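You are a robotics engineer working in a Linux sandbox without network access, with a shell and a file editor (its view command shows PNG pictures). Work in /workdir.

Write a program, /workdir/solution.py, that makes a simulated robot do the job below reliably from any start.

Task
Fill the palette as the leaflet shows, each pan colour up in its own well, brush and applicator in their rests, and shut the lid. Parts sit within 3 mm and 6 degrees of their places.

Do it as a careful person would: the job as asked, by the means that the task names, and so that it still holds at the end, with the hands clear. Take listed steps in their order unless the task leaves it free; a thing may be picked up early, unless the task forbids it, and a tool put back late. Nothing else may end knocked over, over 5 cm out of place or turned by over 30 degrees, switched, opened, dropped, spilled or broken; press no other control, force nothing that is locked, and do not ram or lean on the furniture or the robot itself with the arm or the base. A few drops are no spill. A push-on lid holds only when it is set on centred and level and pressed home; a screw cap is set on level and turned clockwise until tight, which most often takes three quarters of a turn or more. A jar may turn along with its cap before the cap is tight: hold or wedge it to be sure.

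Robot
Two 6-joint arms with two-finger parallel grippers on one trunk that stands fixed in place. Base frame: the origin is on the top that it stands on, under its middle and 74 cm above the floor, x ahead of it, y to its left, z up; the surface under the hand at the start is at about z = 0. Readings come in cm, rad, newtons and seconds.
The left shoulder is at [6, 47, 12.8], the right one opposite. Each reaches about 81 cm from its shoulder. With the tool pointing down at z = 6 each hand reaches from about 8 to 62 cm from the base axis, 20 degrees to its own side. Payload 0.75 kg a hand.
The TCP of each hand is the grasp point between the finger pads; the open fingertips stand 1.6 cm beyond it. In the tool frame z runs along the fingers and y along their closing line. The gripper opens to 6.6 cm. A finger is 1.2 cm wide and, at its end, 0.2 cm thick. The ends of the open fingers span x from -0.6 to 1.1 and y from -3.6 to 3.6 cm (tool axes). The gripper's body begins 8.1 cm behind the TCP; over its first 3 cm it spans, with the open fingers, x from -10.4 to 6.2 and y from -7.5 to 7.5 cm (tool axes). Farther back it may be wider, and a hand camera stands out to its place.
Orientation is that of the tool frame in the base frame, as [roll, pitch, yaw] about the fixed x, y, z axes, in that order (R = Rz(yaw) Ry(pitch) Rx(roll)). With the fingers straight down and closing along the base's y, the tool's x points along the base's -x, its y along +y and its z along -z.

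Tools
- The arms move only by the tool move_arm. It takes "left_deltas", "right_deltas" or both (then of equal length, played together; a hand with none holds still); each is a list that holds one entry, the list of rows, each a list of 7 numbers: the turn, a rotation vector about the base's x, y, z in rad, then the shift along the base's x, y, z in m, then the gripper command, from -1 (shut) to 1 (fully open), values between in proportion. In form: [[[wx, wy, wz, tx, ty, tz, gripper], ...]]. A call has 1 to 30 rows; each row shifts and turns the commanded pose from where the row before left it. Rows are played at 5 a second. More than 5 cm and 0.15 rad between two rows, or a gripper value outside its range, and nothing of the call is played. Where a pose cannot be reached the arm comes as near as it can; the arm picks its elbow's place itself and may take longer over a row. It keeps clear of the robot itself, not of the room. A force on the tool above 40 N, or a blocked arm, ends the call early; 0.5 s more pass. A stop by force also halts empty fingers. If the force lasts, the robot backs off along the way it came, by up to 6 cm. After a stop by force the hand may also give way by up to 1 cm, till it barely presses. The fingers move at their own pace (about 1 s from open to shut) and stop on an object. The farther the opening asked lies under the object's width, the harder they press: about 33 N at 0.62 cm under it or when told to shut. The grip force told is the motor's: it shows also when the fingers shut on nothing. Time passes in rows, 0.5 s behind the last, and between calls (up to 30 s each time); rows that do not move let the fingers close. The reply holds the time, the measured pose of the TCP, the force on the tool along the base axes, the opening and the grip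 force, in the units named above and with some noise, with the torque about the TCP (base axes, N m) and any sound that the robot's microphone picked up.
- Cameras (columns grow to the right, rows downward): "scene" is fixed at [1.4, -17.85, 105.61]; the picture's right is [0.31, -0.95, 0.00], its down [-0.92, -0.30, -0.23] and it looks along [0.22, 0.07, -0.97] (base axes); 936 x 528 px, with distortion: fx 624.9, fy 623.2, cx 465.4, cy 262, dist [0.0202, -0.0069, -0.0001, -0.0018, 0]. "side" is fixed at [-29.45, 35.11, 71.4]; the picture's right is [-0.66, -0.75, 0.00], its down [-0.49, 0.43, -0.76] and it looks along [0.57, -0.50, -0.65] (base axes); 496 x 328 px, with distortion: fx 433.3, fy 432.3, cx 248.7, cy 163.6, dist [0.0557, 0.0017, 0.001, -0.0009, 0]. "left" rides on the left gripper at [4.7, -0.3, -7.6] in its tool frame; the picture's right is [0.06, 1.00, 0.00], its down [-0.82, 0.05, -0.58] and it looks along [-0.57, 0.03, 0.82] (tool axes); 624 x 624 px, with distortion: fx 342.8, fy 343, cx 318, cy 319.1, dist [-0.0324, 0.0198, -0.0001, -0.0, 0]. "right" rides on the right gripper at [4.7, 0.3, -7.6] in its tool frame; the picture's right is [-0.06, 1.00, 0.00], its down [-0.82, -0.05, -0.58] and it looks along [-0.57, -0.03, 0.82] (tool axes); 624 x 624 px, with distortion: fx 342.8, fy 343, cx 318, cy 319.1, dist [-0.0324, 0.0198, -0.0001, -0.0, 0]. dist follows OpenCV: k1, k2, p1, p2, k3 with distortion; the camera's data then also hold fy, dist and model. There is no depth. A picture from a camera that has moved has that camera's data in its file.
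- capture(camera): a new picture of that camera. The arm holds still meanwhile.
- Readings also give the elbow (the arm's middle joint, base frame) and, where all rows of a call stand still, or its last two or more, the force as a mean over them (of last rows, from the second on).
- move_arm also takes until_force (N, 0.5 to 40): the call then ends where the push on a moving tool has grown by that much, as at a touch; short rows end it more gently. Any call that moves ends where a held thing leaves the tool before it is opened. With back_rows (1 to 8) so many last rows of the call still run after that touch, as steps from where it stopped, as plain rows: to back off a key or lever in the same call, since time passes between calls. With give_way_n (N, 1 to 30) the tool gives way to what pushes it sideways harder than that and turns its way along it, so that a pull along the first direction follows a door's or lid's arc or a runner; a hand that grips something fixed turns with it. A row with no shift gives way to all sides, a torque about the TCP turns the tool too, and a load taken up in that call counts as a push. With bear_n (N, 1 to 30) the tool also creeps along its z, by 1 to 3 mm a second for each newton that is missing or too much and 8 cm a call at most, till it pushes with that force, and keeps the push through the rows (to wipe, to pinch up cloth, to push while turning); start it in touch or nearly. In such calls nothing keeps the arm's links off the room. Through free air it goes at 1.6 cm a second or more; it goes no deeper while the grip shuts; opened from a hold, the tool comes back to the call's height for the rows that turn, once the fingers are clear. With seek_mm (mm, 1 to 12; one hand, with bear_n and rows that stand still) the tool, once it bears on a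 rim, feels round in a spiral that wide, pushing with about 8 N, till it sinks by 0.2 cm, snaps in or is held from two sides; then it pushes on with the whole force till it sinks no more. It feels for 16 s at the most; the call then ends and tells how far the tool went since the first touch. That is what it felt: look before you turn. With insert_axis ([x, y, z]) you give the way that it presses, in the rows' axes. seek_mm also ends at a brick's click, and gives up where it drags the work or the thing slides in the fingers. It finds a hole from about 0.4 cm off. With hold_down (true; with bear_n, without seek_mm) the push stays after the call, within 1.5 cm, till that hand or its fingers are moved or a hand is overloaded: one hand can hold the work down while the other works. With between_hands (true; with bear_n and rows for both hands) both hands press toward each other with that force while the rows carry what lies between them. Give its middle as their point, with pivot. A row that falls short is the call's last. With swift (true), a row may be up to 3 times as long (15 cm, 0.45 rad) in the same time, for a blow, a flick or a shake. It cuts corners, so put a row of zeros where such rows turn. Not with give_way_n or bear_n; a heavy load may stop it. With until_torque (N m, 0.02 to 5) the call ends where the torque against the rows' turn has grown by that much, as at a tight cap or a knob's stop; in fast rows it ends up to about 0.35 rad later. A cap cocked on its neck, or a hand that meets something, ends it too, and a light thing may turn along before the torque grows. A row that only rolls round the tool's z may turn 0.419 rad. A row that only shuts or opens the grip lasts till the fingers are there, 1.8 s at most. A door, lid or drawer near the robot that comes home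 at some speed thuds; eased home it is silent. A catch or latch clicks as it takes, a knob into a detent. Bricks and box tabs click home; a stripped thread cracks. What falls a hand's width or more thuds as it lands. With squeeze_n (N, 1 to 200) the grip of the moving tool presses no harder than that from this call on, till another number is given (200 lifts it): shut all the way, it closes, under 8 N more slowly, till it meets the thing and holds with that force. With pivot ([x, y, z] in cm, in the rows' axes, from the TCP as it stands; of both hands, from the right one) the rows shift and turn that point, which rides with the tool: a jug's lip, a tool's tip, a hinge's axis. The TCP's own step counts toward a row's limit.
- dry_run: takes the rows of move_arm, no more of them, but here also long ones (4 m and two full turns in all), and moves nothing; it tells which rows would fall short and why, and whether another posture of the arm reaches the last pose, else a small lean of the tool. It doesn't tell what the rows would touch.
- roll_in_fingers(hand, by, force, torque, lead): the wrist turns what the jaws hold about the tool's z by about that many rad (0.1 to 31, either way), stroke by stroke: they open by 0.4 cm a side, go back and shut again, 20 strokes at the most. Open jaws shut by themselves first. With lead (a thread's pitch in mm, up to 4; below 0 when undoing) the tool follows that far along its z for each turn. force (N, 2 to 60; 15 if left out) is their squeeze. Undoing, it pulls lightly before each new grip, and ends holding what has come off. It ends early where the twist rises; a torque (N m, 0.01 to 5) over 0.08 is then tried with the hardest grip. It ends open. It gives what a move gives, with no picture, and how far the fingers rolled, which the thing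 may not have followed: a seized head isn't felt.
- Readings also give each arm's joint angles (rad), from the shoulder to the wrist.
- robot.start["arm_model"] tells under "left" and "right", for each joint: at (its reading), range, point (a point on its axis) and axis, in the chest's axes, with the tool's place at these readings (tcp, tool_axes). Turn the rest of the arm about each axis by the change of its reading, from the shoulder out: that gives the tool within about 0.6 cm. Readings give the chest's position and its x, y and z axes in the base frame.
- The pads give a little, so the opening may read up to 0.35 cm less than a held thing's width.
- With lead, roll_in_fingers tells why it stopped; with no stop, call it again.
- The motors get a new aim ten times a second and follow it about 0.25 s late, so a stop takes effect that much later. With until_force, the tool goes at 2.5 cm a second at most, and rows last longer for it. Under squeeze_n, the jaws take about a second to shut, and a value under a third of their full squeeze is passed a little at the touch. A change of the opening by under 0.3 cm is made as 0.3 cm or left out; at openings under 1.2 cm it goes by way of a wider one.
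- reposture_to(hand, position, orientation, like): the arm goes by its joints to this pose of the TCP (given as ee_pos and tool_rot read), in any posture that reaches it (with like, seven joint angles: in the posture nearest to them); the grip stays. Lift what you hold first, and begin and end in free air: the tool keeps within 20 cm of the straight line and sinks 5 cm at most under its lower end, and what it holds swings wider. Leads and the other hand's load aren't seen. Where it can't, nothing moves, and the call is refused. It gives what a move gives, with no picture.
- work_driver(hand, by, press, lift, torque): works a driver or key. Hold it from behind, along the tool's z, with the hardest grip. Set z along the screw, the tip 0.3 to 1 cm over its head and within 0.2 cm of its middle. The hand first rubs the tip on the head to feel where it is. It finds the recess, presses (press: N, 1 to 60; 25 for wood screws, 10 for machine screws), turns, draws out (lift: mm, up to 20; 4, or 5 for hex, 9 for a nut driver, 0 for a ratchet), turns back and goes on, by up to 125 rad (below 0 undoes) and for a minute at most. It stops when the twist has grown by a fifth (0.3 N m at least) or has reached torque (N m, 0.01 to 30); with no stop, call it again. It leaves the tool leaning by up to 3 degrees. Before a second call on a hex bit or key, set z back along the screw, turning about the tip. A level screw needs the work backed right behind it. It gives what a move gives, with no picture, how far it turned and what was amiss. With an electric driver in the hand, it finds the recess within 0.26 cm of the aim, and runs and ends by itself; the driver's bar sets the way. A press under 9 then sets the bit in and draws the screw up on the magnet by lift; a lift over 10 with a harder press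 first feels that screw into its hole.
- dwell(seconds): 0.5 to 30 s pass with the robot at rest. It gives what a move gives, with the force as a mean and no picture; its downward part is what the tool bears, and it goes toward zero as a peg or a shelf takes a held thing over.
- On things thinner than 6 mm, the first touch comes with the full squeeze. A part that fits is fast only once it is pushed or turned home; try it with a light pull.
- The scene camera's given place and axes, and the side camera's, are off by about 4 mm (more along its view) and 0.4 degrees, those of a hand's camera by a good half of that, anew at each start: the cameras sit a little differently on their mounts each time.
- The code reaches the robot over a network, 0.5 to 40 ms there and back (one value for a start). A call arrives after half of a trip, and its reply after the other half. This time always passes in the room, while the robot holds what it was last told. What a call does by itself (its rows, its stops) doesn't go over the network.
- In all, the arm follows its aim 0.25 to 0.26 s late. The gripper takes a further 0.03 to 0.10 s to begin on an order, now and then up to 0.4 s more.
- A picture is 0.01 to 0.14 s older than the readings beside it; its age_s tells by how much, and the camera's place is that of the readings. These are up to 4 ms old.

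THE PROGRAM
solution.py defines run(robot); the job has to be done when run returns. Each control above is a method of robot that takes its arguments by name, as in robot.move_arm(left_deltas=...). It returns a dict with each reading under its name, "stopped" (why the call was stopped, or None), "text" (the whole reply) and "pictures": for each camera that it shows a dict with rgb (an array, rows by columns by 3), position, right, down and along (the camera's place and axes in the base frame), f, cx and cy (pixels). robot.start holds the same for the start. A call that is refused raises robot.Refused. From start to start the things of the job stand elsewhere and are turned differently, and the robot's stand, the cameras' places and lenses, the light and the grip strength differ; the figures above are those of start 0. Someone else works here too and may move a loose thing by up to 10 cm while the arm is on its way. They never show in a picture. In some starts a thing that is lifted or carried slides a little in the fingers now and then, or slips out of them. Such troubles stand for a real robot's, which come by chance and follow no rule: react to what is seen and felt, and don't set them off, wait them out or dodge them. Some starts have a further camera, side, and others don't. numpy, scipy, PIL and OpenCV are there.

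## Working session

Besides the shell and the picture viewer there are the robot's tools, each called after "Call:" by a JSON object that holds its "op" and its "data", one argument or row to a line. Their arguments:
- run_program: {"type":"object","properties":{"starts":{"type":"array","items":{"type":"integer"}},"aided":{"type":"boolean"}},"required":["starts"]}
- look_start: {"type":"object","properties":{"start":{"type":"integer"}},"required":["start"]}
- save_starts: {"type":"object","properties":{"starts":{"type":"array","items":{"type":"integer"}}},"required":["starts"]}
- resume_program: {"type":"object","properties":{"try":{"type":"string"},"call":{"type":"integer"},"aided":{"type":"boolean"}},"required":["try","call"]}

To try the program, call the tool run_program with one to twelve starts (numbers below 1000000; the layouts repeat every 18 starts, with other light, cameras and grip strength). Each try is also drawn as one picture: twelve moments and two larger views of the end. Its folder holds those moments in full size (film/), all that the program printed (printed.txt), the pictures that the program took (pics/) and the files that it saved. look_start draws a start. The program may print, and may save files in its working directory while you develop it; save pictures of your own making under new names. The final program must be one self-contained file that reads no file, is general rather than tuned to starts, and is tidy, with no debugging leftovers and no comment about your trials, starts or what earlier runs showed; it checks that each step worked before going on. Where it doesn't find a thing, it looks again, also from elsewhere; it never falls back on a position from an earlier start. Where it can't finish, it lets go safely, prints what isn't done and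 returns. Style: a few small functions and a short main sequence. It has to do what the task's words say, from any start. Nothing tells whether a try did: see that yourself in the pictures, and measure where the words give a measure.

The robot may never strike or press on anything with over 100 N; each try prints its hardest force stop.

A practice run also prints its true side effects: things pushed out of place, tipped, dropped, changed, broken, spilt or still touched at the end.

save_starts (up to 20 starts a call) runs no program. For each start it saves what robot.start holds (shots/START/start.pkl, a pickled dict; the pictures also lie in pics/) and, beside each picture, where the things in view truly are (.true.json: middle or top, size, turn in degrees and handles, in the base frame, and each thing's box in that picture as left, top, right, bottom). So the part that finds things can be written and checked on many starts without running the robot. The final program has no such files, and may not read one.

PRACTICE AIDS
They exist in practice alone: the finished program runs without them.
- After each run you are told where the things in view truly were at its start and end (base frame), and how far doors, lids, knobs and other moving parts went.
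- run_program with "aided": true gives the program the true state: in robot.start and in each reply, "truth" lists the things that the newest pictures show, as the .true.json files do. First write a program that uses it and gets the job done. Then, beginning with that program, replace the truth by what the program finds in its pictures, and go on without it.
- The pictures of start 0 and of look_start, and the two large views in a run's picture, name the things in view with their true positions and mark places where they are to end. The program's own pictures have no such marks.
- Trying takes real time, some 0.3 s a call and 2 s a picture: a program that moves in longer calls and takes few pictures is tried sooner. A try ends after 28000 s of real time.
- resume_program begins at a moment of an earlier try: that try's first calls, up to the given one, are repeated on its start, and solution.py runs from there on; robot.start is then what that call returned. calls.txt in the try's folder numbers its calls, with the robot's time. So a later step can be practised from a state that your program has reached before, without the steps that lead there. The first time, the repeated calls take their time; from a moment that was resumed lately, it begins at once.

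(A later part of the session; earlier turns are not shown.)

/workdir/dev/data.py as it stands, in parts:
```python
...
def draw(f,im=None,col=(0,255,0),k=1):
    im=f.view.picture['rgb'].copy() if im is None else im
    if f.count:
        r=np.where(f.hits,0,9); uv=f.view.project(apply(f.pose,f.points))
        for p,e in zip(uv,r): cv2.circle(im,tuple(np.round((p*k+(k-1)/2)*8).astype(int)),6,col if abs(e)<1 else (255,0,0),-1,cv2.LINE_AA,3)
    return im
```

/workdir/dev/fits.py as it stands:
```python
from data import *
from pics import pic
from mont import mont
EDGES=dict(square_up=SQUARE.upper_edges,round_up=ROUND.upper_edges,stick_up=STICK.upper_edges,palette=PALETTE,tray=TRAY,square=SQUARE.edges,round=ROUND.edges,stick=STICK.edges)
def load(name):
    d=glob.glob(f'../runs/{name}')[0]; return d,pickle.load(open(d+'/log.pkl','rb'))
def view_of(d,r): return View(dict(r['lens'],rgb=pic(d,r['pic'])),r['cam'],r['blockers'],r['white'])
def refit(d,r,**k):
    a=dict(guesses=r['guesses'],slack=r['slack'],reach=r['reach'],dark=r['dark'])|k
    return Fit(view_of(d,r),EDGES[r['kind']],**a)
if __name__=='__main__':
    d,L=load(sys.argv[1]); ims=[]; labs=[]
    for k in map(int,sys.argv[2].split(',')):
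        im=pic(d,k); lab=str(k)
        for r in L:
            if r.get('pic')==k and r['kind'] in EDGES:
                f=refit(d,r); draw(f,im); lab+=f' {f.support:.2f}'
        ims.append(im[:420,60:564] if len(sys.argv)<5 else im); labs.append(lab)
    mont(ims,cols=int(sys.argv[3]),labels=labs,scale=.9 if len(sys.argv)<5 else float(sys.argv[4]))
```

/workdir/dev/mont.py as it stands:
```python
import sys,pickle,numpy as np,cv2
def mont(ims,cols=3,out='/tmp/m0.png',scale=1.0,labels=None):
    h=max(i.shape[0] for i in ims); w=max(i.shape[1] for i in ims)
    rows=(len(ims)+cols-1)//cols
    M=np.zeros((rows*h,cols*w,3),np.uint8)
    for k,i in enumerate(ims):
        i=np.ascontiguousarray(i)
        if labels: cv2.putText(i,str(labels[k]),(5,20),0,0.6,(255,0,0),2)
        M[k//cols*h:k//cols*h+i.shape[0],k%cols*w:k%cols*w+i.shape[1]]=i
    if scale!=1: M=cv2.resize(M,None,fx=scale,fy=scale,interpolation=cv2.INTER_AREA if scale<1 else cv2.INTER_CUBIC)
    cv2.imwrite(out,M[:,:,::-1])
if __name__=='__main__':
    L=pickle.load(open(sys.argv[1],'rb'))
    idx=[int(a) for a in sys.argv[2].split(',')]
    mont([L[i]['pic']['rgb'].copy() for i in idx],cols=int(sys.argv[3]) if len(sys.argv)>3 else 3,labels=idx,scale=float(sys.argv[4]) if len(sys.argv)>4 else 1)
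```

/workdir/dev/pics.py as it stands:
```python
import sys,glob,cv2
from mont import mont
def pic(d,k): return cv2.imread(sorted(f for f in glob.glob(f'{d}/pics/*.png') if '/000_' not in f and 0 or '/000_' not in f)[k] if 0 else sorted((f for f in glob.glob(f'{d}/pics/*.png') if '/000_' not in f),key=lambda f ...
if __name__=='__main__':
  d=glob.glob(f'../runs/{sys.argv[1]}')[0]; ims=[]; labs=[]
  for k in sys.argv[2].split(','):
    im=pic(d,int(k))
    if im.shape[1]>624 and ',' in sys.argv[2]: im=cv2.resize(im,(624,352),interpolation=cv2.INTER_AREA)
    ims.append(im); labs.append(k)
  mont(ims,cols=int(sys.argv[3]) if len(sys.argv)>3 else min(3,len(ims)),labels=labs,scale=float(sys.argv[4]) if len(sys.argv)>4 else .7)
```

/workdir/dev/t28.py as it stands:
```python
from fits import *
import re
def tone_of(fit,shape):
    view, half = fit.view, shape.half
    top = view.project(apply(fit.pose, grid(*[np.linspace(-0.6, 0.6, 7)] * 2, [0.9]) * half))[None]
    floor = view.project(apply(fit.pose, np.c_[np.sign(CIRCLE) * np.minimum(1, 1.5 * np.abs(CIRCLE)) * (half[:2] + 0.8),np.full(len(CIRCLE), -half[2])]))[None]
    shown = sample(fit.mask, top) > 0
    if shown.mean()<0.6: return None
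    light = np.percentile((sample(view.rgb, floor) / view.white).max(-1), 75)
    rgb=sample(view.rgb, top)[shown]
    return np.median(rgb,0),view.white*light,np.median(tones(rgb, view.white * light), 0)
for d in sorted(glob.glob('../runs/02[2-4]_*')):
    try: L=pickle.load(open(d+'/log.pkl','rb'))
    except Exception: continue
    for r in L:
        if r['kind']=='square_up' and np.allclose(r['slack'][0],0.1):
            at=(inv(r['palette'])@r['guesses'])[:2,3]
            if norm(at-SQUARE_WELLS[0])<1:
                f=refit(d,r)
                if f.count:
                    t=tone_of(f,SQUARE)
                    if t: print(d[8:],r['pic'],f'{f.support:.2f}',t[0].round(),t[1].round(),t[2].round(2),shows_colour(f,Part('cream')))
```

Call:
{"op": "run_program", "data": {
  "starts": [36,37,38,40,41,43,45,46,51,42,39,47],
  "aided": true
}}

```text
start 36: the program ran to its end; ended at 781 s after 424 calls; force stops 0; side effects: none; picture: runs/025_start36/film.png
truly, at the start (base frame, cm): cream colour palette middle [25.5, -12.2, 1.2], turned 8.0 degrees; square colour pan middle [34.3, -44.7, 1.1], turned 129.0 degrees; square colour pan middle [30.2, 9.7, 1.1], turned -88.0 degrees; square colour pan middle [39.9, -40.2, 1.1], turned -5.0 degrees; square colour pan middle [29.8, 22.1, 1.1], turned -88.0 degrees; square colour pan middle [39.2, 10.0, 1.1], turned -88.0 degrees; square colour pan middle [23.5, -30.6, 0.7], turned 30.0 degrees; square colour pan middle [28.8, -30.8, 0.7], turned -47.0 degrees; square colour pan middle [38.8, 22.4, 1.1], turned -88.0 degrees; square colour pan middle [30.0, 15.9, 1.1], turned -88.0 degrees; square colour pan middle [40.4, -51.3, 1.1], turned -91.0 degrees; round blusher pan middle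 [31.4, -51.1, 1.1], turned -91.0 degrees; round blusher pan middle [39.0, 16.2, 1.1], turned -88.0 degrees; lip brush middle [24.6, -44.7, 1.4], turned -91.0 degrees; sponge applicator middle [23.0, 15.7, 1.4], turned -88.0 degrees; palette lid middle [23.8, 0.0, 7.7], turned to 118.7 degrees (shut 0.0, open 120.0)
truly, at the end (base frame, cm): cream colour palette middle [25.1, -11.9, 1.2], turned 9.0 degrees; square colour pan middle [12.6, -9.3, 1.7], turned -82.0 degrees; square colour pan middle [17.1, -8.6, 1.7], turned -171.0 degrees; square colour pan middle [21.7, -7.9, 1.7], turned 98.0 degrees; square colour pan middle [26.2, -7.3, 1.7], turned -171.0 degrees; square colour pan middle [30.8, -6.6, 1.7], turned -171.0 degrees; square colour pan middle [13.3, -14.1, 1.7], turned -82.0 degrees; square colour pan middle [17.9, -13.4, 1.7], turned -81.0 degrees; square colour pan middle [22.4, -12.7, 1.7], turned 98.0 degrees; square colour pan middle [26.9, -12.0, 1.7], turned -172.0 degrees; square colour pan middle [31.5, -11.3, 1.7], turned 99.0 degrees; round blusher pan middle [36.0, -5.7, 1.7], turned 141.0 degrees; round blusher pan middle [36.8, -10.9, 1.7], turned -116.0 degrees; lip brush middle [19.1, -17.9, 2.0], turned -171.0 degrees; sponge applicator middle [32.7, -15.8, 2.0], turned -171.0 degrees; folded pyjama top middle [32.5, 42.2, 3.1], turned -90.0 degrees
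truly, parts that move: palette lid turns from 0 (shut) to 120 (open) degrees: 118.7 at the start, -0 to 120 on the way, -0 at the end

start 37: the program ran to its end; ended at 681 s after 363 calls; force stops 0; side effects: none; picture: runs/025_start37/film.png
truly, at the start (base frame, cm): cream colour palette middle [26.4, -16.6, 1.2], turned -175.0 degrees; square colour pan middle [32.7, -41.6, 1.1], turned -45.0 degrees; square colour pan middle [30.9, 8.4, 1.1], turned -90.0 degrees; square colour pan middle [40.0, -38.3, 1.1], turned -90.0 degrees; square colour pan middle [30.7, 20.8, 1.1], turned -90.0 degrees; square colour pan middle [39.9, 8.5, 1.1], turned -90.0 degrees; square colour pan middle [40.0, -44.5, 1.1], turned -90.0 degrees; square colour pan middle [27.8, -36.9, 1.1], turned -89.0 degrees; square colour pan middle [39.7, 20.9, 1.1], turned -90.0 degrees; square colour pan middle [30.8, 14.6, 1.1], turned -90.0 degrees; square colour pan middle [40.0, -50.7, 1.1], turned -90.0 degrees; round blusher pan middle [31.0, -50.7, 1.1], turned -90.0 degrees; round blusher pan middle [39.8, 14.7, 1.1], turned -90.0 degrees; lip brush middle [24.1, -44.5, 1.4], turned -90.0 degrees; sponge applicator middle [23.9, 14.6, 1.4], turned -90.0 degrees; palette lid middle [27.4, -28.8, 7.7], turned to 118.7 degrees (shut 0.0, open 120.0)
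truly, at the end (base frame, cm): cream colour palette middle [26.0, -16.8, 1.2], turned -175.0 degrees; square colour pan middle [38.3, -20.3, 1.7], turned 95.0 degrees; square colour pan middle [33.7, -20.7, 1.7], turned 95.0 degrees; square colour pan middle [29.2, -21.1, 1.7], turned 95.0 degrees; square colour pan middle [24.6, -21.5, 1.7], turned -85.0 degrees; square colour pan middle [20.0, -21.9, 1.7], turned 95.0 degrees; square colour pan middle [37.9, -15.5, 1.7], turned 5.0 degrees; square colour pan middle [33.3, -15.9, 1.7], turned 95.0 degrees; square colour pan middle [28.8, -16.3, 1.7], turned 95.0 degrees; square colour pan middle [24.2, -16.7, 1.7], turned 5.0 degrees; square colour pan middle [19.6, -17.1, 1.7], turned -85.0 degrees; round blusher pan middle [14.7, -22.4, 1.7], turned -8.0 degrees; round blusher pan middle [14.3, -17.1, 1.7], turned 126.0 degrees; lip brush middle [32.7, -11.2, 2.0], turned 5.0 degrees; sponge applicator middle [18.6, -12.4, 2.1], turned -175.0 degrees; folded pyjama top middle [32.5, 42.2, 3.1], turned -90.0 degrees
truly, parts that move: palette lid turns from 0 (shut) to 120 (open) degrees: 118.7 at the start, -0 to 120 on the way, -0 at the end

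start 38: the program ran to its end; ended at 2402 s after 989 calls; force stops 0; side effects: none; picture: runs/025_start38/film.png
truly, at the start (base frame, cm): cream colour palette middle [23.2, -8.6, 1.2], turned -161.0 degrees; square colour pan middle [32.1, -39.7, 1.1], turned -13.0 degrees; square colour pan middle [29.6, 15.1, 1.1], turned -94.0 degrees; square colour pan middle [42.1, -33.5, 1.1], turned 131.0 degrees; square colour pan middle [30.6, 27.5, 1.1], turned -94.0 degrees; square colour pan middle [38.6, 14.5, 1.1], turned -94.0 degrees; square colour pan middle [39.2, -38.8, 1.1], turned -90.0 degrees; square colour pan middle [31.3, -32.7, 1.1], turned 46.0 degrees; square colour pan middle [39.5, 26.8, 1.1], turned -94.0 degrees; square colour pan middle [30.1, 21.3, 1.1], turned -94.0 degrees; square colour pan middle [39.2, -45.0, 1.1], turned -90.0 degrees; round blusher pan middle [30.2, -45.0, 1.1], turned -90.0 degrees; round blusher pan middle [39.1, 20.6, 1.1], turned -94.0 degrees; lip brush middle [23.3, -38.8, 1.4], turned -90.0 degrees; sponge applicator middle [23.2, 21.8, 1.4], turned -94.0 degrees; palette lid middle [27.3, -20.2, 7.7], turned to 118.7 degrees (shut 0.0, open 120.0)
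truly, at the end (base frame, cm): cream colour palette middle [22.7, -8.5, 1.2], turned -160.0 degrees; square colour pan middle [35.5, -8.6, 1.7], turned -70.0 degrees; square colour pan middle [31.2, -10.2, 1.7], turned 110.0 degrees; square colour pan middle [26.9, -11.7, 1.7], turned -70.0 degrees; square colour pan middle [22.5, -13.3, 1.7], turned 110.0 degrees; square colour pan middle [18.2, -14.9, 1.7], turned 110.0 degrees; square colour pan middle [33.8, -4.1, 1.7], turned 20.0 degrees; square colour pan middle [29.5, -5.7, 1.7], turned -160.0 degrees; square colour pan middle [25.2, -7.3, 1.7], turned 110.0 degrees; square colour pan middle [20.9, -8.8, 1.7], turned 20.0 degrees; square colour pan middle [16.6, -10.3, 1.7], turned -70.0 degrees; round blusher pan middle [13.3, -16.8, 1.7], turned -69.0 degrees; round blusher pan middle [11.4, -11.8, 1.7], turned 124.0 degrees; lip brush middle [27.6, -1.3, 2.0], turned -160.0 degrees; sponge applicator middle [14.4, -6.2, 2.1], turned 20.0 degrees; palette lid middle [26.9, -20.2, 7.6], turned to 120.0 degrees (shut 0.0, open 120.0)
truly, parts that move: palette lid turns from 0 (shut) to 120 (open) degrees: 118.7 at the start, 118.7 to 120 on the way, 120 at the end
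the grey was not found
no longer in place: ['grey']
the fingers missed the grey
the fingers missed the grey
the grey was no longer where it had been
the fingers missed the grey
the grey was not found
the fingers missed the grey
the grey was no longer where it had been
the fingers missed the grey
the grey was no longer where it had been
the fingers missed the grey
no way was found to take the grey to its place
the grey was no longer where it had been
the fingers missed the grey
the fingers missed the grey
^^^^^^^^^^^^^^^^^^^^^^^^^^^^^^^^^^^^^^^^^^^^^^^^^^^^^^^^^^^
  File "solution.py", line 145, in play
    self.note(self.robot.move_arm(**{self.side + '_deltas': [rows[first:first + 30]]}, **options))
              ~~~~~~~~~~~~~~~~~~~^^^^^^^^^^^^^^^^^^^^^^^^^^^^^^^^^^^^^^^^^^^^^^^^^^^^^^^^^^^^^^^^
  File "solution.py", line 1455, in call
    raise RuntimeError('time guard')
RuntimeError: time guard

start 40: the program ran to its end; ended at 857 s after 440 calls; force stops 0; side effects: none; picture: runs/025_start40/film.png
truly, at the start (base frame, cm): cream colour palette middle [35.1, -15.4, 1.2], turned -97.0 degrees; square colour pan middle [44.2, -42.4, 1.1], turned 82.0 degrees; square colour pan middle [31.1, 9.8, 1.1], turned -90.0 degrees; square colour pan middle [42.4, -35.2, 1.1], turned 95.0 degrees; square colour pan middle [31.2, 22.2, 1.1], turned -90.0 degrees; square colour pan middle [40.1, 9.8, 1.1], turned -90.0 degrees; square colour pan middle [36.2, -38.8, 1.1], turned 38.0 degrees; square colour pan middle [30.7, -37.6, 1.1], turned -90.0 degrees; square colour pan middle [40.2, 22.2, 1.1], turned -90.0 degrees; square colour pan middle [31.2, 16.0, 1.1], turned -90.0 degrees; square colour pan middle [39.7, -49.9, 1.1], turned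 -90.0 degrees; round blusher pan middle [30.7, -50.0, 1.1], turned -90.0 degrees; round blusher pan middle [40.2, 16.0, 1.1], turned -90.0 degrees; lip brush middle [23.7, -43.8, 1.4], turned -90.0 degrees; sponge applicator middle [24.2, 16.0, 1.4], turned -90.0 degrees; palette lid middle [47.2, -16.8, 7.7], turned to 118.4 degrees (shut 0.0, open 120.0)
truly, at the end (base frame, cm): cream colour palette middle [34.1, -15.7, 1.2], turned -98.0 degrees; square colour pan middle [40.2, -4.4, 1.7], turned 82.0 degrees; square colour pan middle [39.6, -9.0, 1.7], turned 172.0 degrees; square colour pan middle [38.9, -13.5, 1.7], turned -8.0 degrees; square colour pan middle [38.3, -18.1, 1.7], turned -8.0 degrees; square colour pan middle [37.7, -22.7, 1.7], turned 172.0 degrees; square colour pan middle [35.5, -3.8, 1.7], turned -8.0 degrees; square colour pan middle [34.8, -8.4, 1.7], turned 82.0 degrees; square colour pan middle [34.2, -12.9, 1.7], turned 82.0 degrees; square colour pan middle [33.6, -17.4, 1.7], turned 172.0 degrees; square colour pan middle [32.9, -22.0, 1.7], turned -8.0 degrees; round blusher pan middle [37.0, -28.0, 1.7], turned 41.0 degrees; round blusher pan middle [31.8, -27.3, 1.7], turned -81.0 degrees; lip brush middle [30.1, -8.0, 2.0], turned -98.0 degrees; sponge applicator middle [28.2, -22.0, 2.1], turned 82.0 degrees; folded pyjama top middle [32.5, 42.2, 3.1], turned -90.0 degrees
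truly, parts that move: palette lid turns from 0 (shut) to 120 (open) degrees: 118.4 at the start, -0 to 120 on the way, -0 at the end
the green was no longer where it had been
the blue does not sit in its place

start 41: the program ran to its end; ended at 874 s after 467 calls; force stops 0; side effects: none; picture: runs/025_start41/film.png
truly, at the start (base frame, cm): cream colour palette middle [27.4, -18.5, 1.2], turned 168.0 degrees; square colour pan middle [31.4, -41.0, 1.1], turned -177.0 degrees; square colour pan middle [31.6, 8.0, 1.1], turned -87.0 degrees; square colour pan middle [45.2, -32.1, 0.7], turned -99.0 degrees; square colour pan middle [30.9, 20.4, 1.1], turned -87.0 degrees; square colour pan middle [40.6, 8.6, 1.1], turned -87.0 degrees; square colour pan middle [42.3, -41.4, 1.1], turned -117.0 degrees; square colour pan middle [36.4, -38.5, 1.1], turned -27.0 degrees; square colour pan middle [39.9, 20.9, 1.1], turned -87.0 degrees; square colour pan middle [31.3, 14.2, 1.1], turned -87.0 degrees; square colour pan middle [41.3, -51.4, 1.1], turned -91.0 degrees; round blusher pan middle [32.3, -51.3, 1.1], turned -91.0 degrees; round blusher pan middle [40.3, 14.8, 1.1], turned -87.0 degrees; lip brush middle [25.4, -45.1, 1.4], turned -91.0 degrees; sponge applicator middle [24.3, 13.8, 1.4], turned -87.0 degrees; palette lid middle [24.9, -30.4, 7.7], turned to 118.7 degrees (shut 0.0, open 120.0)
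truly, at the end (base frame, cm): cream colour palette middle [26.9, -19.2, 1.2], turned 168.0 degrees; square colour pan middle [37.8, -26.0, 1.7], turned -12.0 degrees; square colour pan middle [33.3, -25.1, 1.7], turned 78.0 degrees; square colour pan middle [28.8, -24.1, 1.7], turned -102.0 degrees; square colour pan middle [24.3, -23.2, 1.7], turned -12.0 degrees; square colour pan middle [19.8, -22.2, 1.7], turned -102.0 degrees; square colour pan middle [38.7, -21.3, 1.7], turned 78.0 degrees; square colour pan middle [34.3, -20.3, 1.7], turned 168.0 degrees; square colour pan middle [29.7, -19.4, 1.7], turned -102.0 degrees; square colour pan middle [25.2, -18.5, 1.7], turned 168.0 degrees; square colour pan middle [20.7, -17.5, 1.7], turned -102.0 degrees; round blusher pan middle [14.5, -21.3, 1.7], turned -28.0 degrees; round blusher pan middle [15.6, -16.1, 1.7], turned 157.0 degrees; lip brush middle [34.9, -15.7, 2.0], turned 168.0 degrees; sponge applicator middle [21.2, -12.9, 2.0], turned -12.0 degrees; folded pyjama top middle [32.5, 42.2, 3.1], turned -90.0 degrees
truly, parts that move: palette lid turns from 0 (shut) to 120 (open) degrees: 118.7 at the start, -0 to 120 on the way, -0 at the end
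the right arm stopped: stopped in row 30 (right hand): the held thing left the tool; the commanded pose is now the measured one
the orange does not sit in its place

start 43: the program did not end by itself; ended at 335 s after 161 calls; force stops 0; side effects: none; picture: runs/025_start43/film.png
truly, at the start (base frame, cm): cream colour palette middle [31.4, -17.8, 1.2], turned 1.0 degrees; square colour pan middle [33.6, -44.1, 1.1], turned 24.0 degrees; square colour pan middle [29.4, 7.9, 1.1], turned -90.0 degrees; square colour pan middle [38.2, -37.8, 1.1], turned -35.0 degrees; square colour pan middle [29.4, 20.3, 1.1], turned -90.0 degrees; square colour pan middle [38.4, 8.0, 1.1], turned -90.0 degrees; square colour pan middle [44.6, -37.6, 1.1], turned 90.0 degrees; square colour pan middle [29.3, -37.6, 1.1], turned 10.0 degrees; square colour pan middle [38.4, 20.4, 1.1], turned -90.0 degrees; square colour pan middle [29.4, 14.1, 1.1], turned -90.0 degrees; square colour pan middle [40.0, -50.7, 1.1], turned -90.0 degrees; round blusher pan middle [31.0, -50.7, 1.1], turned -90.0 degrees; round blusher pan middle [38.4, 14.2, 1.1], turned -90.0 degrees; lip brush middle [24.1, -44.5, 1.4], turned -90.0 degrees; sponge applicator middle [22.5, 14.1, 1.4], turned -90.0 degrees; palette lid middle [31.1, -5.6, 7.7], turned to 118.7 degrees (shut 0.0, open 120.0)
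truly, at the end (base frame, cm): cream colour palette middle [31.0, -17.6, 1.2], turned 3.0 degrees; square colour pan middle [18.9, -13.7, 1.7], turned 93.0 degrees; square colour pan middle [23.5, -13.5, 1.7], turned 3.0 degrees; square colour pan middle [28.1, -13.2, 1.7], turned 93.0 degrees; square colour pan middle [32.7, -13.4, 2.0], turned 3.0 degrees; square colour pan middle [38.4, 8.0, 1.1], turned -90.0 degrees; square colour pan middle [44.6, -37.6, 1.1], turned 90.0 degrees; square colour pan middle [29.3, -37.6, 1.1], turned 10.0 degrees; square colour pan middle [38.4, 20.4, 1.1], turned -90.0 degrees; square colour pan middle [29.4, 14.1, 1.1], turned -90.0 degrees; square colour pan middle [40.0, -50.7, 1.1], turned -90.0 degrees; round blusher pan middle [31.0, -50.7, 1.1], turned -90.0 degrees; round blusher pan middle [38.4, 14.2, 1.1], turned -90.0 degrees; lip brush middle [24.1, -44.5, 1.4], turned -90.0 degrees; sponge applicator middle [22.5, 14.1, 1.4], turned -90.0 degrees; palette lid middle [30.5, -5.2, 7.6], turned to 120.0 degrees (shut 0.0, open 120.0)
truly, parts that move: palette lid turns from 0 (shut) to 120 (open) degrees: 118.7 at the start, 118.7 to 120 on the way, 120 at the end
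the cream was no longer where it had been

start 45: the program ran to its end; ended at 688 s after 385 calls; force stops 0; side effects: none; picture: runs/025_start45/film.png
truly, at the start (base frame, cm): cream colour palette middle [36.2, -15.4, 1.2], turned 91.0 degrees; square colour pan middle [29.9, -44.6, 1.1], turned -173.0 degrees; square colour pan middle [30.4, 8.6, 1.1], turned -90.0 degrees; square colour pan middle [42.5, -38.0, 1.1], turned -38.0 degrees; square colour pan middle [30.4, 21.0, 1.1], turned -90.0 degrees; square colour pan middle [39.4, 8.6, 1.1], turned -90.0 degrees; square colour pan middle [40.1, -44.9, 1.1], turned -91.0 degrees; square colour pan middle [28.8, -38.5, 1.1], turned -56.0 degrees; square colour pan middle [39.4, 21.0, 1.1], turned -90.0 degrees; square colour pan middle [30.4, 14.8, 1.1], turned -90.0 degrees; square colour pan middle [40.0, -51.1, 1.1], turned -91.0 degrees; round blusher pan middle [31.0, -51.0, 1.1], turned -91.0 degrees; round blusher pan middle [39.4, 14.8, 1.1], turned -90.0 degrees; lip brush middle [24.2, -44.8, 1.4], turned -91.0 degrees; sponge applicator middle [23.5, 14.8, 1.4], turned -90.0 degrees; left pan tray middle [32.9, 14.8, 0.9], turned -90.0 degrees
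truly, at the end (base frame, cm): cream colour palette middle [36.1, -15.1, 1.2], turned 91.0 degrees; square colour pan middle [31.8, -27.2, 1.7], turned -179.0 degrees; square colour pan middle [31.8, -22.6, 1.7], turned 1.0 degrees; square colour pan middle [31.7, -18.0, 1.7], turned 91.0 degrees; square colour pan middle [31.6, -13.3, 1.7], turned 1.0 degrees; square colour pan middle [31.6, -8.8, 1.7], turned 1.0 degrees; square colour pan middle [36.6, -27.1, 1.7], turned -89.0 degrees; square colour pan middle [36.6, -22.5, 1.7], turned 1.0 degrees; square colour pan middle [36.5, -17.9, 1.7], turned -89.0 degrees; square colour pan middle [36.4, -13.3, 1.7], turned 2.0 degrees; square colour pan middle [36.4, -8.7, 1.7], turned 1.0 degrees; round blusher pan middle [31.4, -3.5, 1.7], turned -131.0 degrees; round blusher pan middle [36.7, -3.4, 1.7], turned 172.0 degrees; lip brush middle [41.3, -22.0, 2.0], turned 91.0 degrees; sponge applicator middle [41.0, -8.2, 2.0], turned -89.0 degrees; folded pyjama top middle [32.5, 42.2, 3.1], turned -90.0 degrees
truly, parts that move: palette lid turns from 0 (shut) to 120 (open) degrees: 118.7 at the start, -0 to 120 on the way, -0 at the end
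the brown was no longer where it had been

start 46: the program ran to its end; ended at 707 s after 384 calls; force stops 0; side effects: none; picture: runs/025_start46/film.png
truly, at the start (base frame, cm): cream colour palette middle [31.7, -14.0, 1.2], turned -88.0 degrees; square colour pan middle [30.1, -36.6, 1.1], turned -165.0 degrees; square colour pan middle [30.1, 8.5, 1.1], turned -89.0 degrees; square colour pan middle [40.3, -42.5, 1.1], turned -132.0 degrees; square colour pan middle [29.8, 20.8, 1.1], turned -89.0 degrees; square colour pan middle [39.1, 8.6, 1.1], turned -89.0 degrees; square colour pan middle [20.6, -29.9, 0.7], turned 176.0 degrees; square colour pan middle [38.9, -36.9, 1.1], turned 48.0 degrees; square colour pan middle [38.8, 21.0, 1.1], turned -89.0 degrees; square colour pan middle [29.9, 14.7, 1.1], turned -89.0 degrees; square colour pan middle [40.0, -50.7, 1.1], turned -90.0 degrees; round blusher pan middle [31.0, -50.7, 1.1], turned -90.0 degrees; round blusher pan middle [38.9, 14.8, 1.1], turned -89.0 degrees; lip brush middle [24.1, -44.5, 1.4], turned -90.0 degrees; sponge applicator middle [23.0, 14.5, 1.4], turned -89.0 degrees; left pan tray middle [32.4, 14.7, 0.9], turned -89.0 degrees
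truly, at the end (base frame, cm): cream colour palette middle [31.5, -13.9, 1.2], turned -88.0 degrees; square colour pan middle [35.5, -1.7, 1.7], turned -88.0 degrees; square colour pan middle [35.7, -6.4, 1.7], turned -178.0 degrees; square colour pan middle [35.9, -11.0, 1.7], turned -88.0 degrees; square colour pan middle [36.1, -15.6, 1.7], turned 93.0 degrees; square colour pan middle [36.3, -20.1, 1.7], turned -178.0 degrees; square colour pan middle [30.7, -1.9, 1.7], turned -88.0 degrees; square colour pan middle [31.0, -6.5, 1.7], turned 2.0 degrees; square colour pan middle [31.1, -11.1, 1.7], turned -178.0 degrees; square colour pan middle [31.3, -15.7, 1.7], turned -178.0 degrees; square colour pan middle [31.5, -20.3, 1.7], turned 2.0 degrees; round blusher pan middle [36.6, -25.4, 1.7], turned 49.0 degrees; round blusher pan middle [31.4, -25.7, 1.7], turned -132.0 degrees; lip brush middle [26.3, -7.0, 2.0], turned -88.0 degrees; sponge applicator middle [26.9, -21.2, 2.0], turned 92.0 degrees; folded pyjama top middle [32.5, 42.2, 3.1], turned -90.0 degrees
truly, parts that move: palette lid turns from 0 (shut) to 120 (open) degrees: 118.4 at the start, -0 to 120 on the way, -0 at the end

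start 51: the program ran to its end; ended at 677 s after 375 calls; force stops 0; side effects: none; picture: runs/025_start51/film.png
truly, at the start (base frame, cm): cream colour palette middle [34.2, -19.9, 1.2], turned -86.0 degrees; square colour pan middle [30.4, -45.8, 1.1], turned 30.0 degrees; square colour pan middle [31.1, 4.3, 1.1], turned -93.0 degrees; square colour pan middle [45.5, -46.9, 1.1], turned -95.0 degrees; square colour pan middle [31.7, 16.7, 1.1], turned -93.0 degrees; square colour pan middle [40.1, 3.8, 1.1], turned -93.0 degrees; square colour pan middle [41.1, -48.3, 1.1], turned -91.0 degrees; square colour pan middle [21.1, -32.9, 0.7], turned -134.0 degrees; square colour pan middle [40.7, 16.2, 1.1], turned -93.0 degrees; square colour pan middle [31.4, 10.5, 1.1], turned -93.0 degrees; square colour pan middle [41.0, -54.5, 1.1], turned -91.0 degrees; round blusher pan middle [32.0, -54.4, 1.1], turned -91.0 degrees; round blusher pan middle [40.4, 10.0, 1.1], turned -93.0 degrees; lip brush middle [25.1, -48.1, 1.4], turned -91.0 degrees; sponge applicator middle [24.5, 10.8, 1.4], turned -93.0 degrees; folded pyjama top middle [32.5, 37.2, 3.1], turned -90.0 degrees
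truly, at the end (base frame, cm): cream colour palette middle [34.3, -19.4, 1.2], turned -87.0 degrees; square colour pan middle [38.1, -7.1, 1.7], turned -177.0 degrees; square colour pan middle [38.3, -11.8, 1.7], turned -86.0 degrees; square colour pan middle [38.6, -16.4, 1.7], turned -87.0 degrees; square colour pan middle [38.8, -21.0, 1.7], turned -177.0 degrees; square colour pan middle [39.1, -25.5, 1.7], turned -87.0 degrees; square colour pan middle [33.3, -7.5, 1.7], turned 93.0 degrees; square colour pan middle [33.6, -12.0, 1.7], turned 3.0 degrees; square colour pan middle [33.8, -16.6, 1.7], turned 93.0 degrees; square colour pan middle [34.0, -21.2, 1.7], turned -177.0 degrees; square colour pan middle [34.3, -25.8, 1.7], turned 3.0 degrees; round blusher pan middle [39.5, -30.8, 1.7], turned 28.0 degrees; round blusher pan middle [34.2, -31.1, 1.7], turned -75.0 degrees; lip brush middle [28.9, -12.6, 2.0], turned 93.0 degrees; sponge applicator middle [29.7, -26.8, 2.0], turned -87.0 degrees; folded pyjama top middle [32.5, 37.2, 3.1], turned -90.0 degrees
truly, parts that move: palette lid turns from 0 (shut) to 120 (open) degrees: 118.4 at the start, -0 to 120 on the way, -0 at the end

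start 42: the program ran to its end; ended at 830 s after 438 calls; force stops 0; side effects: none; picture: runs/025_start42/film.png
truly, at the start (base frame, cm): cream colour palette middle [25.4, -10.9, 1.2], turned -2.0 degrees; square colour pan middle [28.7, -44.3, 1.1], turned 60.0 degrees; square colour pan middle [31.0, 8.3, 1.1], turned -90.0 degrees; square colour pan middle [40.2, -38.9, 1.1], turned -93.0 degrees; square colour pan middle [31.0, 20.7, 1.1], turned -90.0 degrees; square colour pan middle [40.0, 8.3, 1.1], turned -90.0 degrees; square colour pan middle [20.5, -28.7, 0.7], turned 71.0 degrees; square colour pan middle [39.0, -44.8, 1.1], turned 33.0 degrees; square colour pan middle [40.0, 20.7, 1.1], turned -90.0 degrees; square colour pan middle [31.0, 14.5, 1.1], turned -90.0 degrees; square colour pan middle [39.6, -51.3, 1.1], turned -93.0 degrees; round blusher pan middle [30.6, -50.9, 1.1], turned -93.0 degrees; round blusher pan middle [40.0, 14.5, 1.1], turned -90.0 degrees; lip brush middle [24.0, -44.3, 1.4], turned -93.0 degrees; sponge applicator middle [24.1, 14.5, 1.4], turned -90.0 degrees; palette lid middle [25.9, 1.4, 7.7], turned to 118.7 degrees (shut 0.0, open 120.0)
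truly, at the end (base frame, cm): cream colour palette middle [25.1, -10.5, 1.2], turned -2.0 degrees; square colour pan middle [13.3, -5.7, 1.7], turned -92.0 degrees; square colour pan middle [17.9, -5.8, 1.7], turned -2.0 degrees; square colour pan middle [22.5, -6.0, 1.7], turned 88.0 degrees; square colour pan middle [27.0, -6.1, 1.7], turned 178.0 degrees; square colour pan middle [31.6, -6.2, 1.7], turned -2.0 degrees; square colour pan middle [13.1, -10.5, 1.7], turned -2.0 degrees; square colour pan middle [17.7, -10.6, 1.7], turned 88.0 degrees; square colour pan middle [22.3, -10.7, 1.7], turned 88.0 degrees; square colour pan middle [26.9, -10.9, 1.7], turned -92.0 degrees; square colour pan middle [31.5, -11.0, 1.7], turned 88.0 degrees; round blusher pan middle [37.0, -6.3, 1.7], turned 132.0 degrees; round blusher pan middle [36.8, -11.6, 1.7], turned -105.0 degrees; lip brush middle [18.1, -15.3, 2.1], turned 178.0 degrees; sponge applicator middle [32.1, -15.8, 2.0], turned -2.0 degrees; folded pyjama top middle [32.5, 42.2, 3.1], turned -90.0 degrees
truly, parts that move: palette lid turns from 0 (shut) to 120 (open) degrees: 118.7 at the start, -0 to 120 on the way, -0 at the end
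no way was found to take the applicator to its place
the right arm stopped: stopped in row 1 (right hand): the held thing left the tool; the commanded pose is now the measured one

start 39: the program ran to its end; ended at 1363 s after 639 calls; force stops 0; side effects: none; picture: runs/025_start39/film.png
truly, at the start (base frame, cm): cream colour palette middle [26.2, -10.1, 1.2], turned 14.0 degrees; square colour pan middle [37.2, -44.5, 1.1], turned -70.0 degrees; square colour pan middle [30.4, 8.6, 1.1], turned -92.0 degrees; square colour pan middle [20.1, -29.2, 0.7], turned 126.0 degrees; square colour pan middle [30.8, 21.0, 1.1], turned -92.0 degrees; square colour pan middle [39.4, 8.2, 1.1], turned -92.0 degrees; square colour pan middle [30.3, -39.5, 1.1], turned 105.0 degrees; square colour pan middle [38.3, -35.9, 1.1], turned -91.0 degrees; square colour pan middle [39.8, 20.6, 1.1], turned -92.0 degrees; square colour pan middle [30.6, 14.8, 1.1], turned -92.0 degrees; square colour pan middle [40.0, -50.7, 1.1], turned -90.0 degrees; round blusher pan middle [31.0, -50.7, 1.1], turned -90.0 degrees; round blusher pan middle [39.6, 14.4, 1.1], turned -92.0 degrees; lip brush middle [24.1, -44.5, 1.4], turned -90.0 degrees; sponge applicator middle [23.7, 15.0, 1.4], turned -92.0 degrees; palette lid middle [23.4, 1.8, 7.7], turned to 118.7 degrees (shut 0.0, open 120.0)
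truly, at the end (base frame, cm): cream colour palette middle [25.8, -10.2, 1.2], turned 13.0 degrees; square colour pan middle [13.2, -8.4, 1.7], turned 103.0 degrees; square colour pan middle [17.7, -7.4, 1.7], turned -167.0 degrees; square colour pan middle [22.1, -6.4, 1.7], turned -77.0 degrees; square colour pan middle [26.6, -5.4, 1.7], turned 103.0 degrees; square colour pan middle [31.1, -4.4, 1.7], turned -168.0 degrees; square colour pan middle [14.3, -13.1, 1.7], turned 13.0 degrees; square colour pan middle [18.7, -12.1, 1.7], turned -167.0 degrees; square colour pan middle [23.2, -11.1, 1.7], turned 103.0 degrees; square colour pan middle [27.7, -10.1, 1.7], turned -77.0 degrees; square colour pan middle [32.2, -9.1, 1.7], turned -77.0 degrees; round blusher pan middle [36.3, -3.1, 1.7], turned 146.0 degrees; round blusher pan middle [37.4, -8.3, 1.7], turned -165.0 degrees; lip brush middle [20.2, -16.5, 2.0], turned -167.0 degrees; sponge applicator middle [33.7, -13.5, 2.0], turned -167.0 degrees; folded pyjama top middle [32.5, 42.2, 3.1], turned -90.0 degrees
truly, parts that move: palette lid turns from 0 (shut) to 120 (open) degrees: 118.7 at the start, -0 to 120 on the way, -0 at the end
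the brown was no longer where it had been
the left arm stopped: stopped in row 13 (left hand): the held thing left the tool; the commanded pose is now the measured one
the right arm stopped: stopped in row 18 (right hand): the held thing left the tool; the commanded pose is now the measured one
no way was found to take the applicator to its place
the fingers missed the applicator
the applicator was not found
the applicator was no longer where it had been
the applicator was not found
the applicator does not sit in its place

start 47: the program ran to its end; ended at 692 s after 365 calls; force stops 0; side effects: none; picture: runs/025_start47/film.png
truly, at the start (base frame, cm): cream colour palette middle [25.7, -7.0, 1.2], turned 168.0 degrees; square colour pan middle [34.0, -34.1, 1.1], turned -15.0 degrees; square colour pan middle [31.4, 14.3, 1.1], turned -88.0 degrees; square colour pan middle [41.9, -23.9, 0.7], turned 163.0 degrees; square colour pan middle [30.9, 26.7, 1.1], turned -88.0 degrees; square colour pan middle [40.4, 14.7, 1.1], turned -88.0 degrees; square colour pan middle [44.0, -33.0, 1.1], turned 133.0 degrees; square colour pan middle [28.4, -32.4, 1.1], turned 47.0 degrees; square colour pan middle [39.9, 27.1, 1.1], turned -88.0 degrees; square colour pan middle [31.2, 20.5, 1.1], turned -88.0 degrees; square colour pan middle [40.0, -45.7, 1.1], turned -90.0 degrees; round blusher pan middle [31.0, -45.7, 1.1], turned -90.0 degrees; round blusher pan middle [40.2, 20.9, 1.1], turned -88.0 degrees; lip brush middle [24.1, -39.5, 1.4], turned -90.0 degrees; sponge applicator middle [24.3, 20.2, 1.4], turned -88.0 degrees; palette lid middle [23.1, -19.0, 7.7], turned to 118.7 degrees (shut 0.0, open 120.0)
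truly, at the end (base frame, cm): cream colour palette middle [25.8, -6.7, 1.2], turned 168.0 degrees; square colour pan middle [36.6, -13.6, 1.7], turned 168.0 degrees; square colour pan middle [32.1, -12.7, 1.7], turned 78.0 degrees; square colour pan middle [27.6, -11.7, 1.7], turned -12.0 degrees; square colour pan middle [23.1, -10.7, 1.7], turned 78.0 degrees; square colour pan middle [18.6, -9.8, 1.7], turned 168.0 degrees; square colour pan middle [37.6, -8.9, 1.7], turned -102.0 degrees; square colour pan middle [33.1, -8.0, 1.7], turned -102.0 degrees; square colour pan middle [28.6, -7.0, 1.7], turned 168.0 degrees; square colour pan middle [24.1, -6.0, 1.7], turned 78.0 degrees; square colour pan middle [19.6, -5.1, 1.7], turned -102.0 degrees; round blusher pan middle [13.4, -8.8, 1.7], turned -87.0 degrees; round blusher pan middle [14.5, -3.6, 1.7], turned 106.0 degrees; lip brush middle [33.8, -3.3, 2.0], turned 168.0 degrees; sponge applicator middle [20.1, -0.4, 2.0], turned -12.0 degrees; folded pyjama top middle [32.5, 47.2, 3.1], turned -90.0 degrees
truly, parts that move: palette lid turns from 0 (shut) to 120 (open) degrees: 118.7 at the start, -0 to 120 on the way, -0 at the end
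the teal was no longer where it had been
```

```bash
cd /workdir; tail -12 runs/025_start43/note.txt | cut -c1-220; tail -3 runs/025_start43/calls.txt; cat runs/025_start43/printed.txt; ls -la --time-style=full-iso runs/025_start43 runs/025_start43/pics | tail -12;  ls -la --time-style=full-iso runs/025_start43 runs/025_start41 | head -30
```

```text
p39   308s       circled [-0.07  0.05  0.12] F [-4.3, -5.6, 2.6]
p39   308s       stirred [-0.03  0.09  0.11] F [-5.6, -5.8, 8.8]
p40   310s    load sup 0.89/39 [ 0.3  -0.01  1.51] pitch -9.6 gap 2.94
p40   310s    palette sup 0.84/218 [-0.01  0.01  0.01 -0.   -0.03  0.09] mine [ 0.02 -0.05  1.58] true [-0.04 -0.09  1.7 ] tilt 1 yaw 0
p40   318s       circled [0.01 0.06 0.15] F [-3.6, -5.2, 2.2]
p40   319s       stirred [0.01 0.08 0.12] F [-0.8, -1.1, 10.2]
p41   320s    load sup 0.82/36 [ 0.12 -0.01  1.49] pitch -9.8 gap 2.92
p41   320s    palette sup 0.84/221 [-0.01  0.05  0.03 -0.02 -0.03  0.09] mine [ 0.03 -0.23  1.57] true [ 0.05 -0.29  1.8 ] tilt 12 yaw 0
p41   328s       circled [-0.05 -0.21  0.08] F [2.1, 1.5, -0.7]
p41   330s       stirred [-0.04 -0.2   0.07] F [-4.0, -4.3, 10.5]
p42   333s    palette sup 0.86/272 [-0.09  0.13 -0.03  0.06  0.05  0.31]
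p42   333s    SEAT green sup 0.83/24 True mine [ 0.09 -0.41  0.01] true [ 0.12 -0.42  0.3 ] tilt 13 yaw 0 h 0.07
159 333.3 s move_arm
160 333.3 s capture
161 335.3 s move_arm
the cream was no longer where it had been
-rw-r--r-- 1 agent agent    274 1970-01-01 00:00:00.000000000 +0000 162_right.json
-rw-r--r-- 1 agent agent 593084 1970-01-01 00:00:00.000000000 +0000 162_right.png
-rw-r--r-- 1 agent agent    274 1970-01-01 00:00:00.000000000 +0000 169_right.json
-rw-r--r-- 1 agent agent 612971 1970-01-01 00:00:00.000000000 +0000 169_right.png
-rw-r--r-- 1 agent agent    277 1970-01-01 00:00:00.000000000 +0000 171_right.json
-rw-r--r-- 1 agent agent 604107 1970-01-01 00:00:00.000000000 +0000 171_right.png
-rw-r--r-- 1 agent agent    277 1970-01-01 00:00:00.000000000 +0000 177_right.json
-rw-r--r-- 1 agent agent 604674 1970-01-01 00:00:00.000000000 +0000 177_right.png
-rw-r--r-- 1 agent agent    275 1970-01-01 00:00:00.000000000 +0000 183_right.json
-rw-r--r-- 1 agent agent 605013 1970-01-01 00:00:00.000000000 +0000 183_right.png
-rw-r--r-- 1 agent agent    276 1970-01-01 00:00:00.000000000 +0000 190_right.json
-rw-r--r-- 1 agent agent 606650 1970-01-01 00:00:00.000000000 +0000 190_right.png
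runs/025_start41:
total 2220
drwxr-xr-x  4 agent agent    4096 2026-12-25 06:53:53.537708255 +0000 .
drwxr-xr-x 73 agent agent    4096 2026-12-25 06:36:22.025663904 +0000 ..
-rw-r--r--  1 agent agent    9556 1970-01-01 00:00:00.000000000 +0000 calls.txt
drwxr-xr-x  2 agent agent    4096 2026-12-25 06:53:53.465708252 +0000 film
-rw-r--r--  1 agent agent 1257576 1970-01-01 00:00:00.000000000 +0000 film.png
-rw-r--r--  1 agent agent  862432 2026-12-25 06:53:18.057706758 +0000 log.pkl
-rw-r--r--  1 agent agent   20973 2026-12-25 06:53:18.033706757 +0000 note.txt
drwxr-xr-x  2 agent agent   12288 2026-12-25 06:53:12.561706526 +0000 pics
-rw-r--r--  1 agent agent     165 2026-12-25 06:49:08.965696252 +0000 printed.txt
-rw-r--r--  1 agent agent   75255 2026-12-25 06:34:23.472634142 +0000 solution.py

runs/025_start43:
total 1508
drwxr-xr-x  4 agent agent    4096 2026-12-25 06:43:22.529681640 +0000 .
drwxr-xr-x 73 agent agent    4096 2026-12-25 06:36:22.025663904 +0000 ..
-rw-r--r--  1 agent agent    3198 1970-01-01 00:00:00.000000000 +0000 calls.txt
drwxr-xr-x  2 agent agent    4096 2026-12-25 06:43:22.481681638 +0000 film
-rw-r--r--  1 agent agent 1431846 1970-01-01 00:00:00.000000000 +0000 film.png
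-rw-r--r--  1 agent agent    7233 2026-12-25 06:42:38.517679783 +0000 note.txt
drwxr-xr-x  2 agent agent    4096 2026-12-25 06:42:38.307414015 +0000 pics
-rw-r--r--  1 agent agent      42 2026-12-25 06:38:14.825668661 +0000 printed.txt
-rw-r--r--  1 agent agent   75255 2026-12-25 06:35:24.439432089 +0000 solution.py
```

```bash
cd /workdir; grep -n -E "grey|SETBACK" runs/025_start38/note.txt | cut -c1-170 | head -50
```

```text
39:p36   232s    search SETBACK the grey was not found
53:p50   325s found ['cream', 'gold', 'brown', 'green', 'blue', 'black', 'purple', 'red', 'teal', 'grey', 'pink', 'orange', 'brush', 'applicator']
171:p95   673s MOVE grey right tilt 0 cost 1.4 home 0.0s
183:p100   708s    SEAT grey sup 0.97/37 True mine [-0.15 -0.03 -0.02] true [-0.05 -0.17 -0.  ] tilt 0 yaw 0 h -0.15
239:p123   896s    check_filling SETBACK no longer in place: ['grey']
248:p132   955s found ['grey']
249:p132   955s MOVE grey right tilt 0 cost 2.5 home 0.0s
254:p134   971s    pick SETBACK the fingers missed the grey
273:p153  1092s found ['grey']
274:p153  1092s MOVE grey left tilt 10 cost 2.3 home 0.1s
279:p155  1108s    pick SETBACK the fingers missed the grey
305:p181  1287s found ['grey']
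306:p181  1287s MOVE grey left tilt 10 cost 2.2 home 0.1s
307:p182  1291s    sight_part SETBACK the grey was no longer where it had been
308:p182  1291s    pick SETBACK the grey was no longer where it had been
321:p195  1403s found ['grey']
322:p195  1403s MOVE grey left tilt 10 cost 2.6 home 0.0s
327:p197  1421s    pick SETBACK the fingers missed the grey
354:p223  1598s    search SETBACK the grey was not found
369:p238  1707s found ['grey']
370:p238  1707s MOVE grey right tilt -20 cost 5.7 home 0.1s
375:p240  1727s    pick SETBACK the fingers missed the grey
379:p244  1754s found ['grey']
380:p244  1754s MOVE grey left tilt 10 cost 2.6 home 0.1s
381:p245  1758s    sight_part SETBACK the grey was no longer where it had been
382:p245  1758s    pick SETBACK the grey was no longer where it had been
384:p247  1771s found ['grey']
385:p247  1771s MOVE grey left tilt 10 cost 2.4 home 0.1s
390:p249  1787s    pick SETBACK the fingers missed the grey
416:p275  1985s found ['grey']
417:p275  1985s MOVE grey left tilt 10 cost 2.2 home 0.1s
418:p276  1988s    sight_part SETBACK the grey was no longer where it had been
419:p276  1988s    pick SETBACK the grey was no longer where it had been
421:p278  2001s found ['grey']
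422:p278  2001s MOVE grey left tilt 10 cost 2.5 home 0.0s
427:p280  2017s    pick SETBACK the fingers missed the grey
435:p288  2080s found ['grey']
436:p288  2080s MOVE grey left tilt -40 cost inf home 0.1s
443:p295  2136s found ['grey']
444:p295  2136s MOVE grey right tilt -30 cost 10.8 home 0.1s
445:p296  2151s    sight_part SETBACK the grey was no longer where it had been
446:p296  2151s    pick SETBACK the grey was no longer where it had been
453:p303  2212s found ['grey']
454:p303  2212s MOVE grey right tilt 40 cost 16.0 home 2.3s
459:p305  2237s    pick SETBACK the fingers missed the grey
475:p321  2347s found ['grey']
476:p321  2347s MOVE grey right tilt -30 cost 8.7 home 0.1s
481:p323  2361s    pick SETBACK the fingers missed the grey
```

```bash
cd /workdir; free -m; cat /sys/fs/cgroup/memory.max /sys/fs/cgroup/memory.events 2>/dev/null; nproc; cat > /tmp/q.py <<'E'
from fits import *
from t28 import tone_of
E
sed -i 's/^for d in sorted(glob.glob(.\.\.\/runs\/02\[2-4\]_\*.)):/for d in (sorted(glob.glob("..\/runs\/02[2-9]_*")) if __name__=="__main__" else []):/' dev/t28.py; sed -i 's/SQUARE_WELLS\[0\]/SQUARE_WELLS[SQ.index(sys.argv[1])]/; s/Part(.cream.)/Part(sys.argv[1])/' dev/t28.py; dev/pd t28.py grey; ls runs/025_start38
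```

```text
               total        used        free      shared  buff/cache   available
Mem:            3984         334        3691          13         166        3650
Swap:              0           0           0
2
022_start3 118 0.90 [183. 179. 182.] [238. 233. 222.] [-0.14  0.   -0.06] True
022_start4 148 1.00 [159. 147. 142.] [206. 185. 168.] [-0.13 -0.03 -0.07] True
022_start5 99 1.00 [157. 149. 143.] [199. 182. 164.] [-0.1  -0.03 -0.08] True
023_start10 97 1.00 [141. 133. 128.] [199. 177. 163.] [-0.19 -0.05 -0.07] True
023_start11 85 0.95 [146. 143. 136.] [183. 174. 156.] [-0.1  -0.03 -0.07] True
023_start13 115 0.95 [115. 111. 110.] [151. 141. 131.] [-0.13 -0.03 -0.08] True
023_start6 112 1.00 [146. 146. 145.] [197. 184. 174.] [-0.14 -0.06 -0.08] True
023_start9 99 1.00 [139. 138. 139.] [197. 188. 179.] [-0.2  -0.03 -0.07] True
024_start11 86 0.95 [155. 151. 145.] [195. 186. 166.] [-0.1  -0.03 -0.07] True
024_start12 95 1.00 [171. 166. 162.] [221. 212. 196.] [-0.13 -0.01 -0.05] True
024_start12 105 0.95 [156. 151. 146.] [200. 191. 177.] [-0.13 -0.01 -0.04] True
024_start13 85 0.95 [118. 114. 114.] [161. 149. 139.] [-0.16 -0.03 -0.08] True
024_start14 101 1.00 [123. 118. 108.] [165. 152. 133.] [-0.15 -0.03 -0.06] True
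024_start16 82 1.00 [134. 146. 151.] [180. 188. 183.] [-0.15 -0.04 -0.07] True
024_start17 97 1.00 [149. 143. 142.] [203. 188. 174.] [-0.16 -0.03 -0.08] True
024_start3 102 0.90 [175. 171. 174.] [228. 223. 212.] [-0.15  0.   -0.06] True
024_start8 105 0.95 [132. 130. 133.] [179. 166. 159.] [-0.15 -0.05 -0.09] True
025_start36 95 0.97 [155. 146. 137.] [204. 184. 162.] [-0.13 -0.04 -0.08] True
025_start37 83 0.95 [142. 138. 133.] [190. 178. 162.] [-0.15 -0.03 -0.07] True
025_start38 121 1.00 [178. 163. 154.] [242. 226. 207.] [-0.21  0.02 -0.02] False
025_start38 122 0.90 [172. 157. 149.] [228. 214. 195.] [-0.18  0.02 -0.02] False
025_start38 123 0.95 [178. 166. 160.] [222. 207. 196.] [-0.12  0.   -0.02] False
025_start39 173 1.00 [148. 141. 136.] [195. 176. 161.] [-0.13 -0.04 -0.08] True
025_start40 101 1.00 [132. 135. 139.] [171. 169. 163.] [-0.12 -0.03 -0.07] True
025_start41 105 1.00 [171. 166. 161.] [220. 208. 192.] [-0.12 -0.03 -0.06] True
025_start42 100 1.00 [156. 148. 142.] [204. 188. 169.] [-0.13 -0.03 -0.08] True
025_start45 90 0.95 [159. 161. 164.] [214. 209. 198.] [-0.15 -0.03 -0.08] True
025_start46 87 1.00 [173. 161. 147.] [235. 211. 183.] [-0.17 -0.03 -0.06] True
025_start47 85 1.00 [174. 172. 174.] [221. 210. 203.] [-0.1  -0.03 -0.06] True
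025_start51 88 1.00 [178. 176. 182.] [235. 226. 221.] [-0.14 -0.03 -0.07] True
calls.txt
film
film.png
log.pkl
note.txt
pics
printed.txt
solution.py
```

```bash
cd /workdir; sed -n 1,14p runs/025_start38/note.txt | cut -c1-200; cat > /tmp/q.py <<'E'
from fits import *
d,L=load('025_start38')
print({tuple(r['white'].round()) for r in L if r.get('white') is not None})
ims=[];labs=[]
for k in (2,5,8,50,121,133,154,196):
    im=pic(d,k)
    for r in L:
        if r.get('pic')==k and r['kind'] in('square','square_up') and r['support']>0.55 and k>125: draw(refit(d,r),im)
    ims.append(im); labs.append(str(k))
mont(ims,cols=4,labels=labs,scale=0.7)
E
dev/pd /tmp/q.py
```

```text
p0     8s survey palette [22.6 -8.6] -160 lid 119
p1    18s    palette sup 0.98/1190 [-0.96  0.6   0.18  0.9   0.25  1.36]
p2    22s    palette sup 0.98/1023 [-0.74  0.94  0.37  1.62  0.43  1.17]
p3    29s    palette sup 0.98/1073 [-0.54  0.54  0.16  1.63  0.19  1.37]
p4    37s    palette sup 0.96/1062 [-0.08  1.29  0.01  1.52 -1.08  2.49]
p5    42s    palette sup 0.98/1102 [-0.84  0.86  0.02  2.09 -0.56  2.54]
p6    48s    palette sup 0.98/1104 [-0.41  1.86  0.03  1.14 -0.45  2.5 ]
p6    48s calibrated [array([ 0.34,  0.15, -0.11, -0.35,  1.15, -0.01]), array([ 0.42,  0.  ,  0.02,  0.72, -1.62,  1.4 ])] [23.32 -8.29] -158.6 [23.2, -8.6, 1.2]
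p7    54s leaflet (array([60.21, -7.97, 15.45]), np.float64(60.0))
p8    60s found []
p9    68s found ['gold', 'green', 'blue', 'red', 'teal', 'orange', 'applicator']
p10    79s found ['gold', 'green', 'blue', 'black', 'purple', 'red', 'teal', 'pink', 'orange', 'brush', 'applicator']
p11    86s found ['gold', 'green', 'blue', 'black', 'purple', 'red', 'teal', 'pink', 'orange', 'brush', 'applicator']
p12    94s found ['cream', 'gold', 'brown', 'green', 'blue', 'black', 'purple', 'red', 'teal', 'pink', 'orange', 'brush', 'applicator']
{(np.float32(238.0), np.float32(222.0), np.float32(210.0)), (np.float32(254.0), np.float32(238.0), np.float32(217.0))}
```

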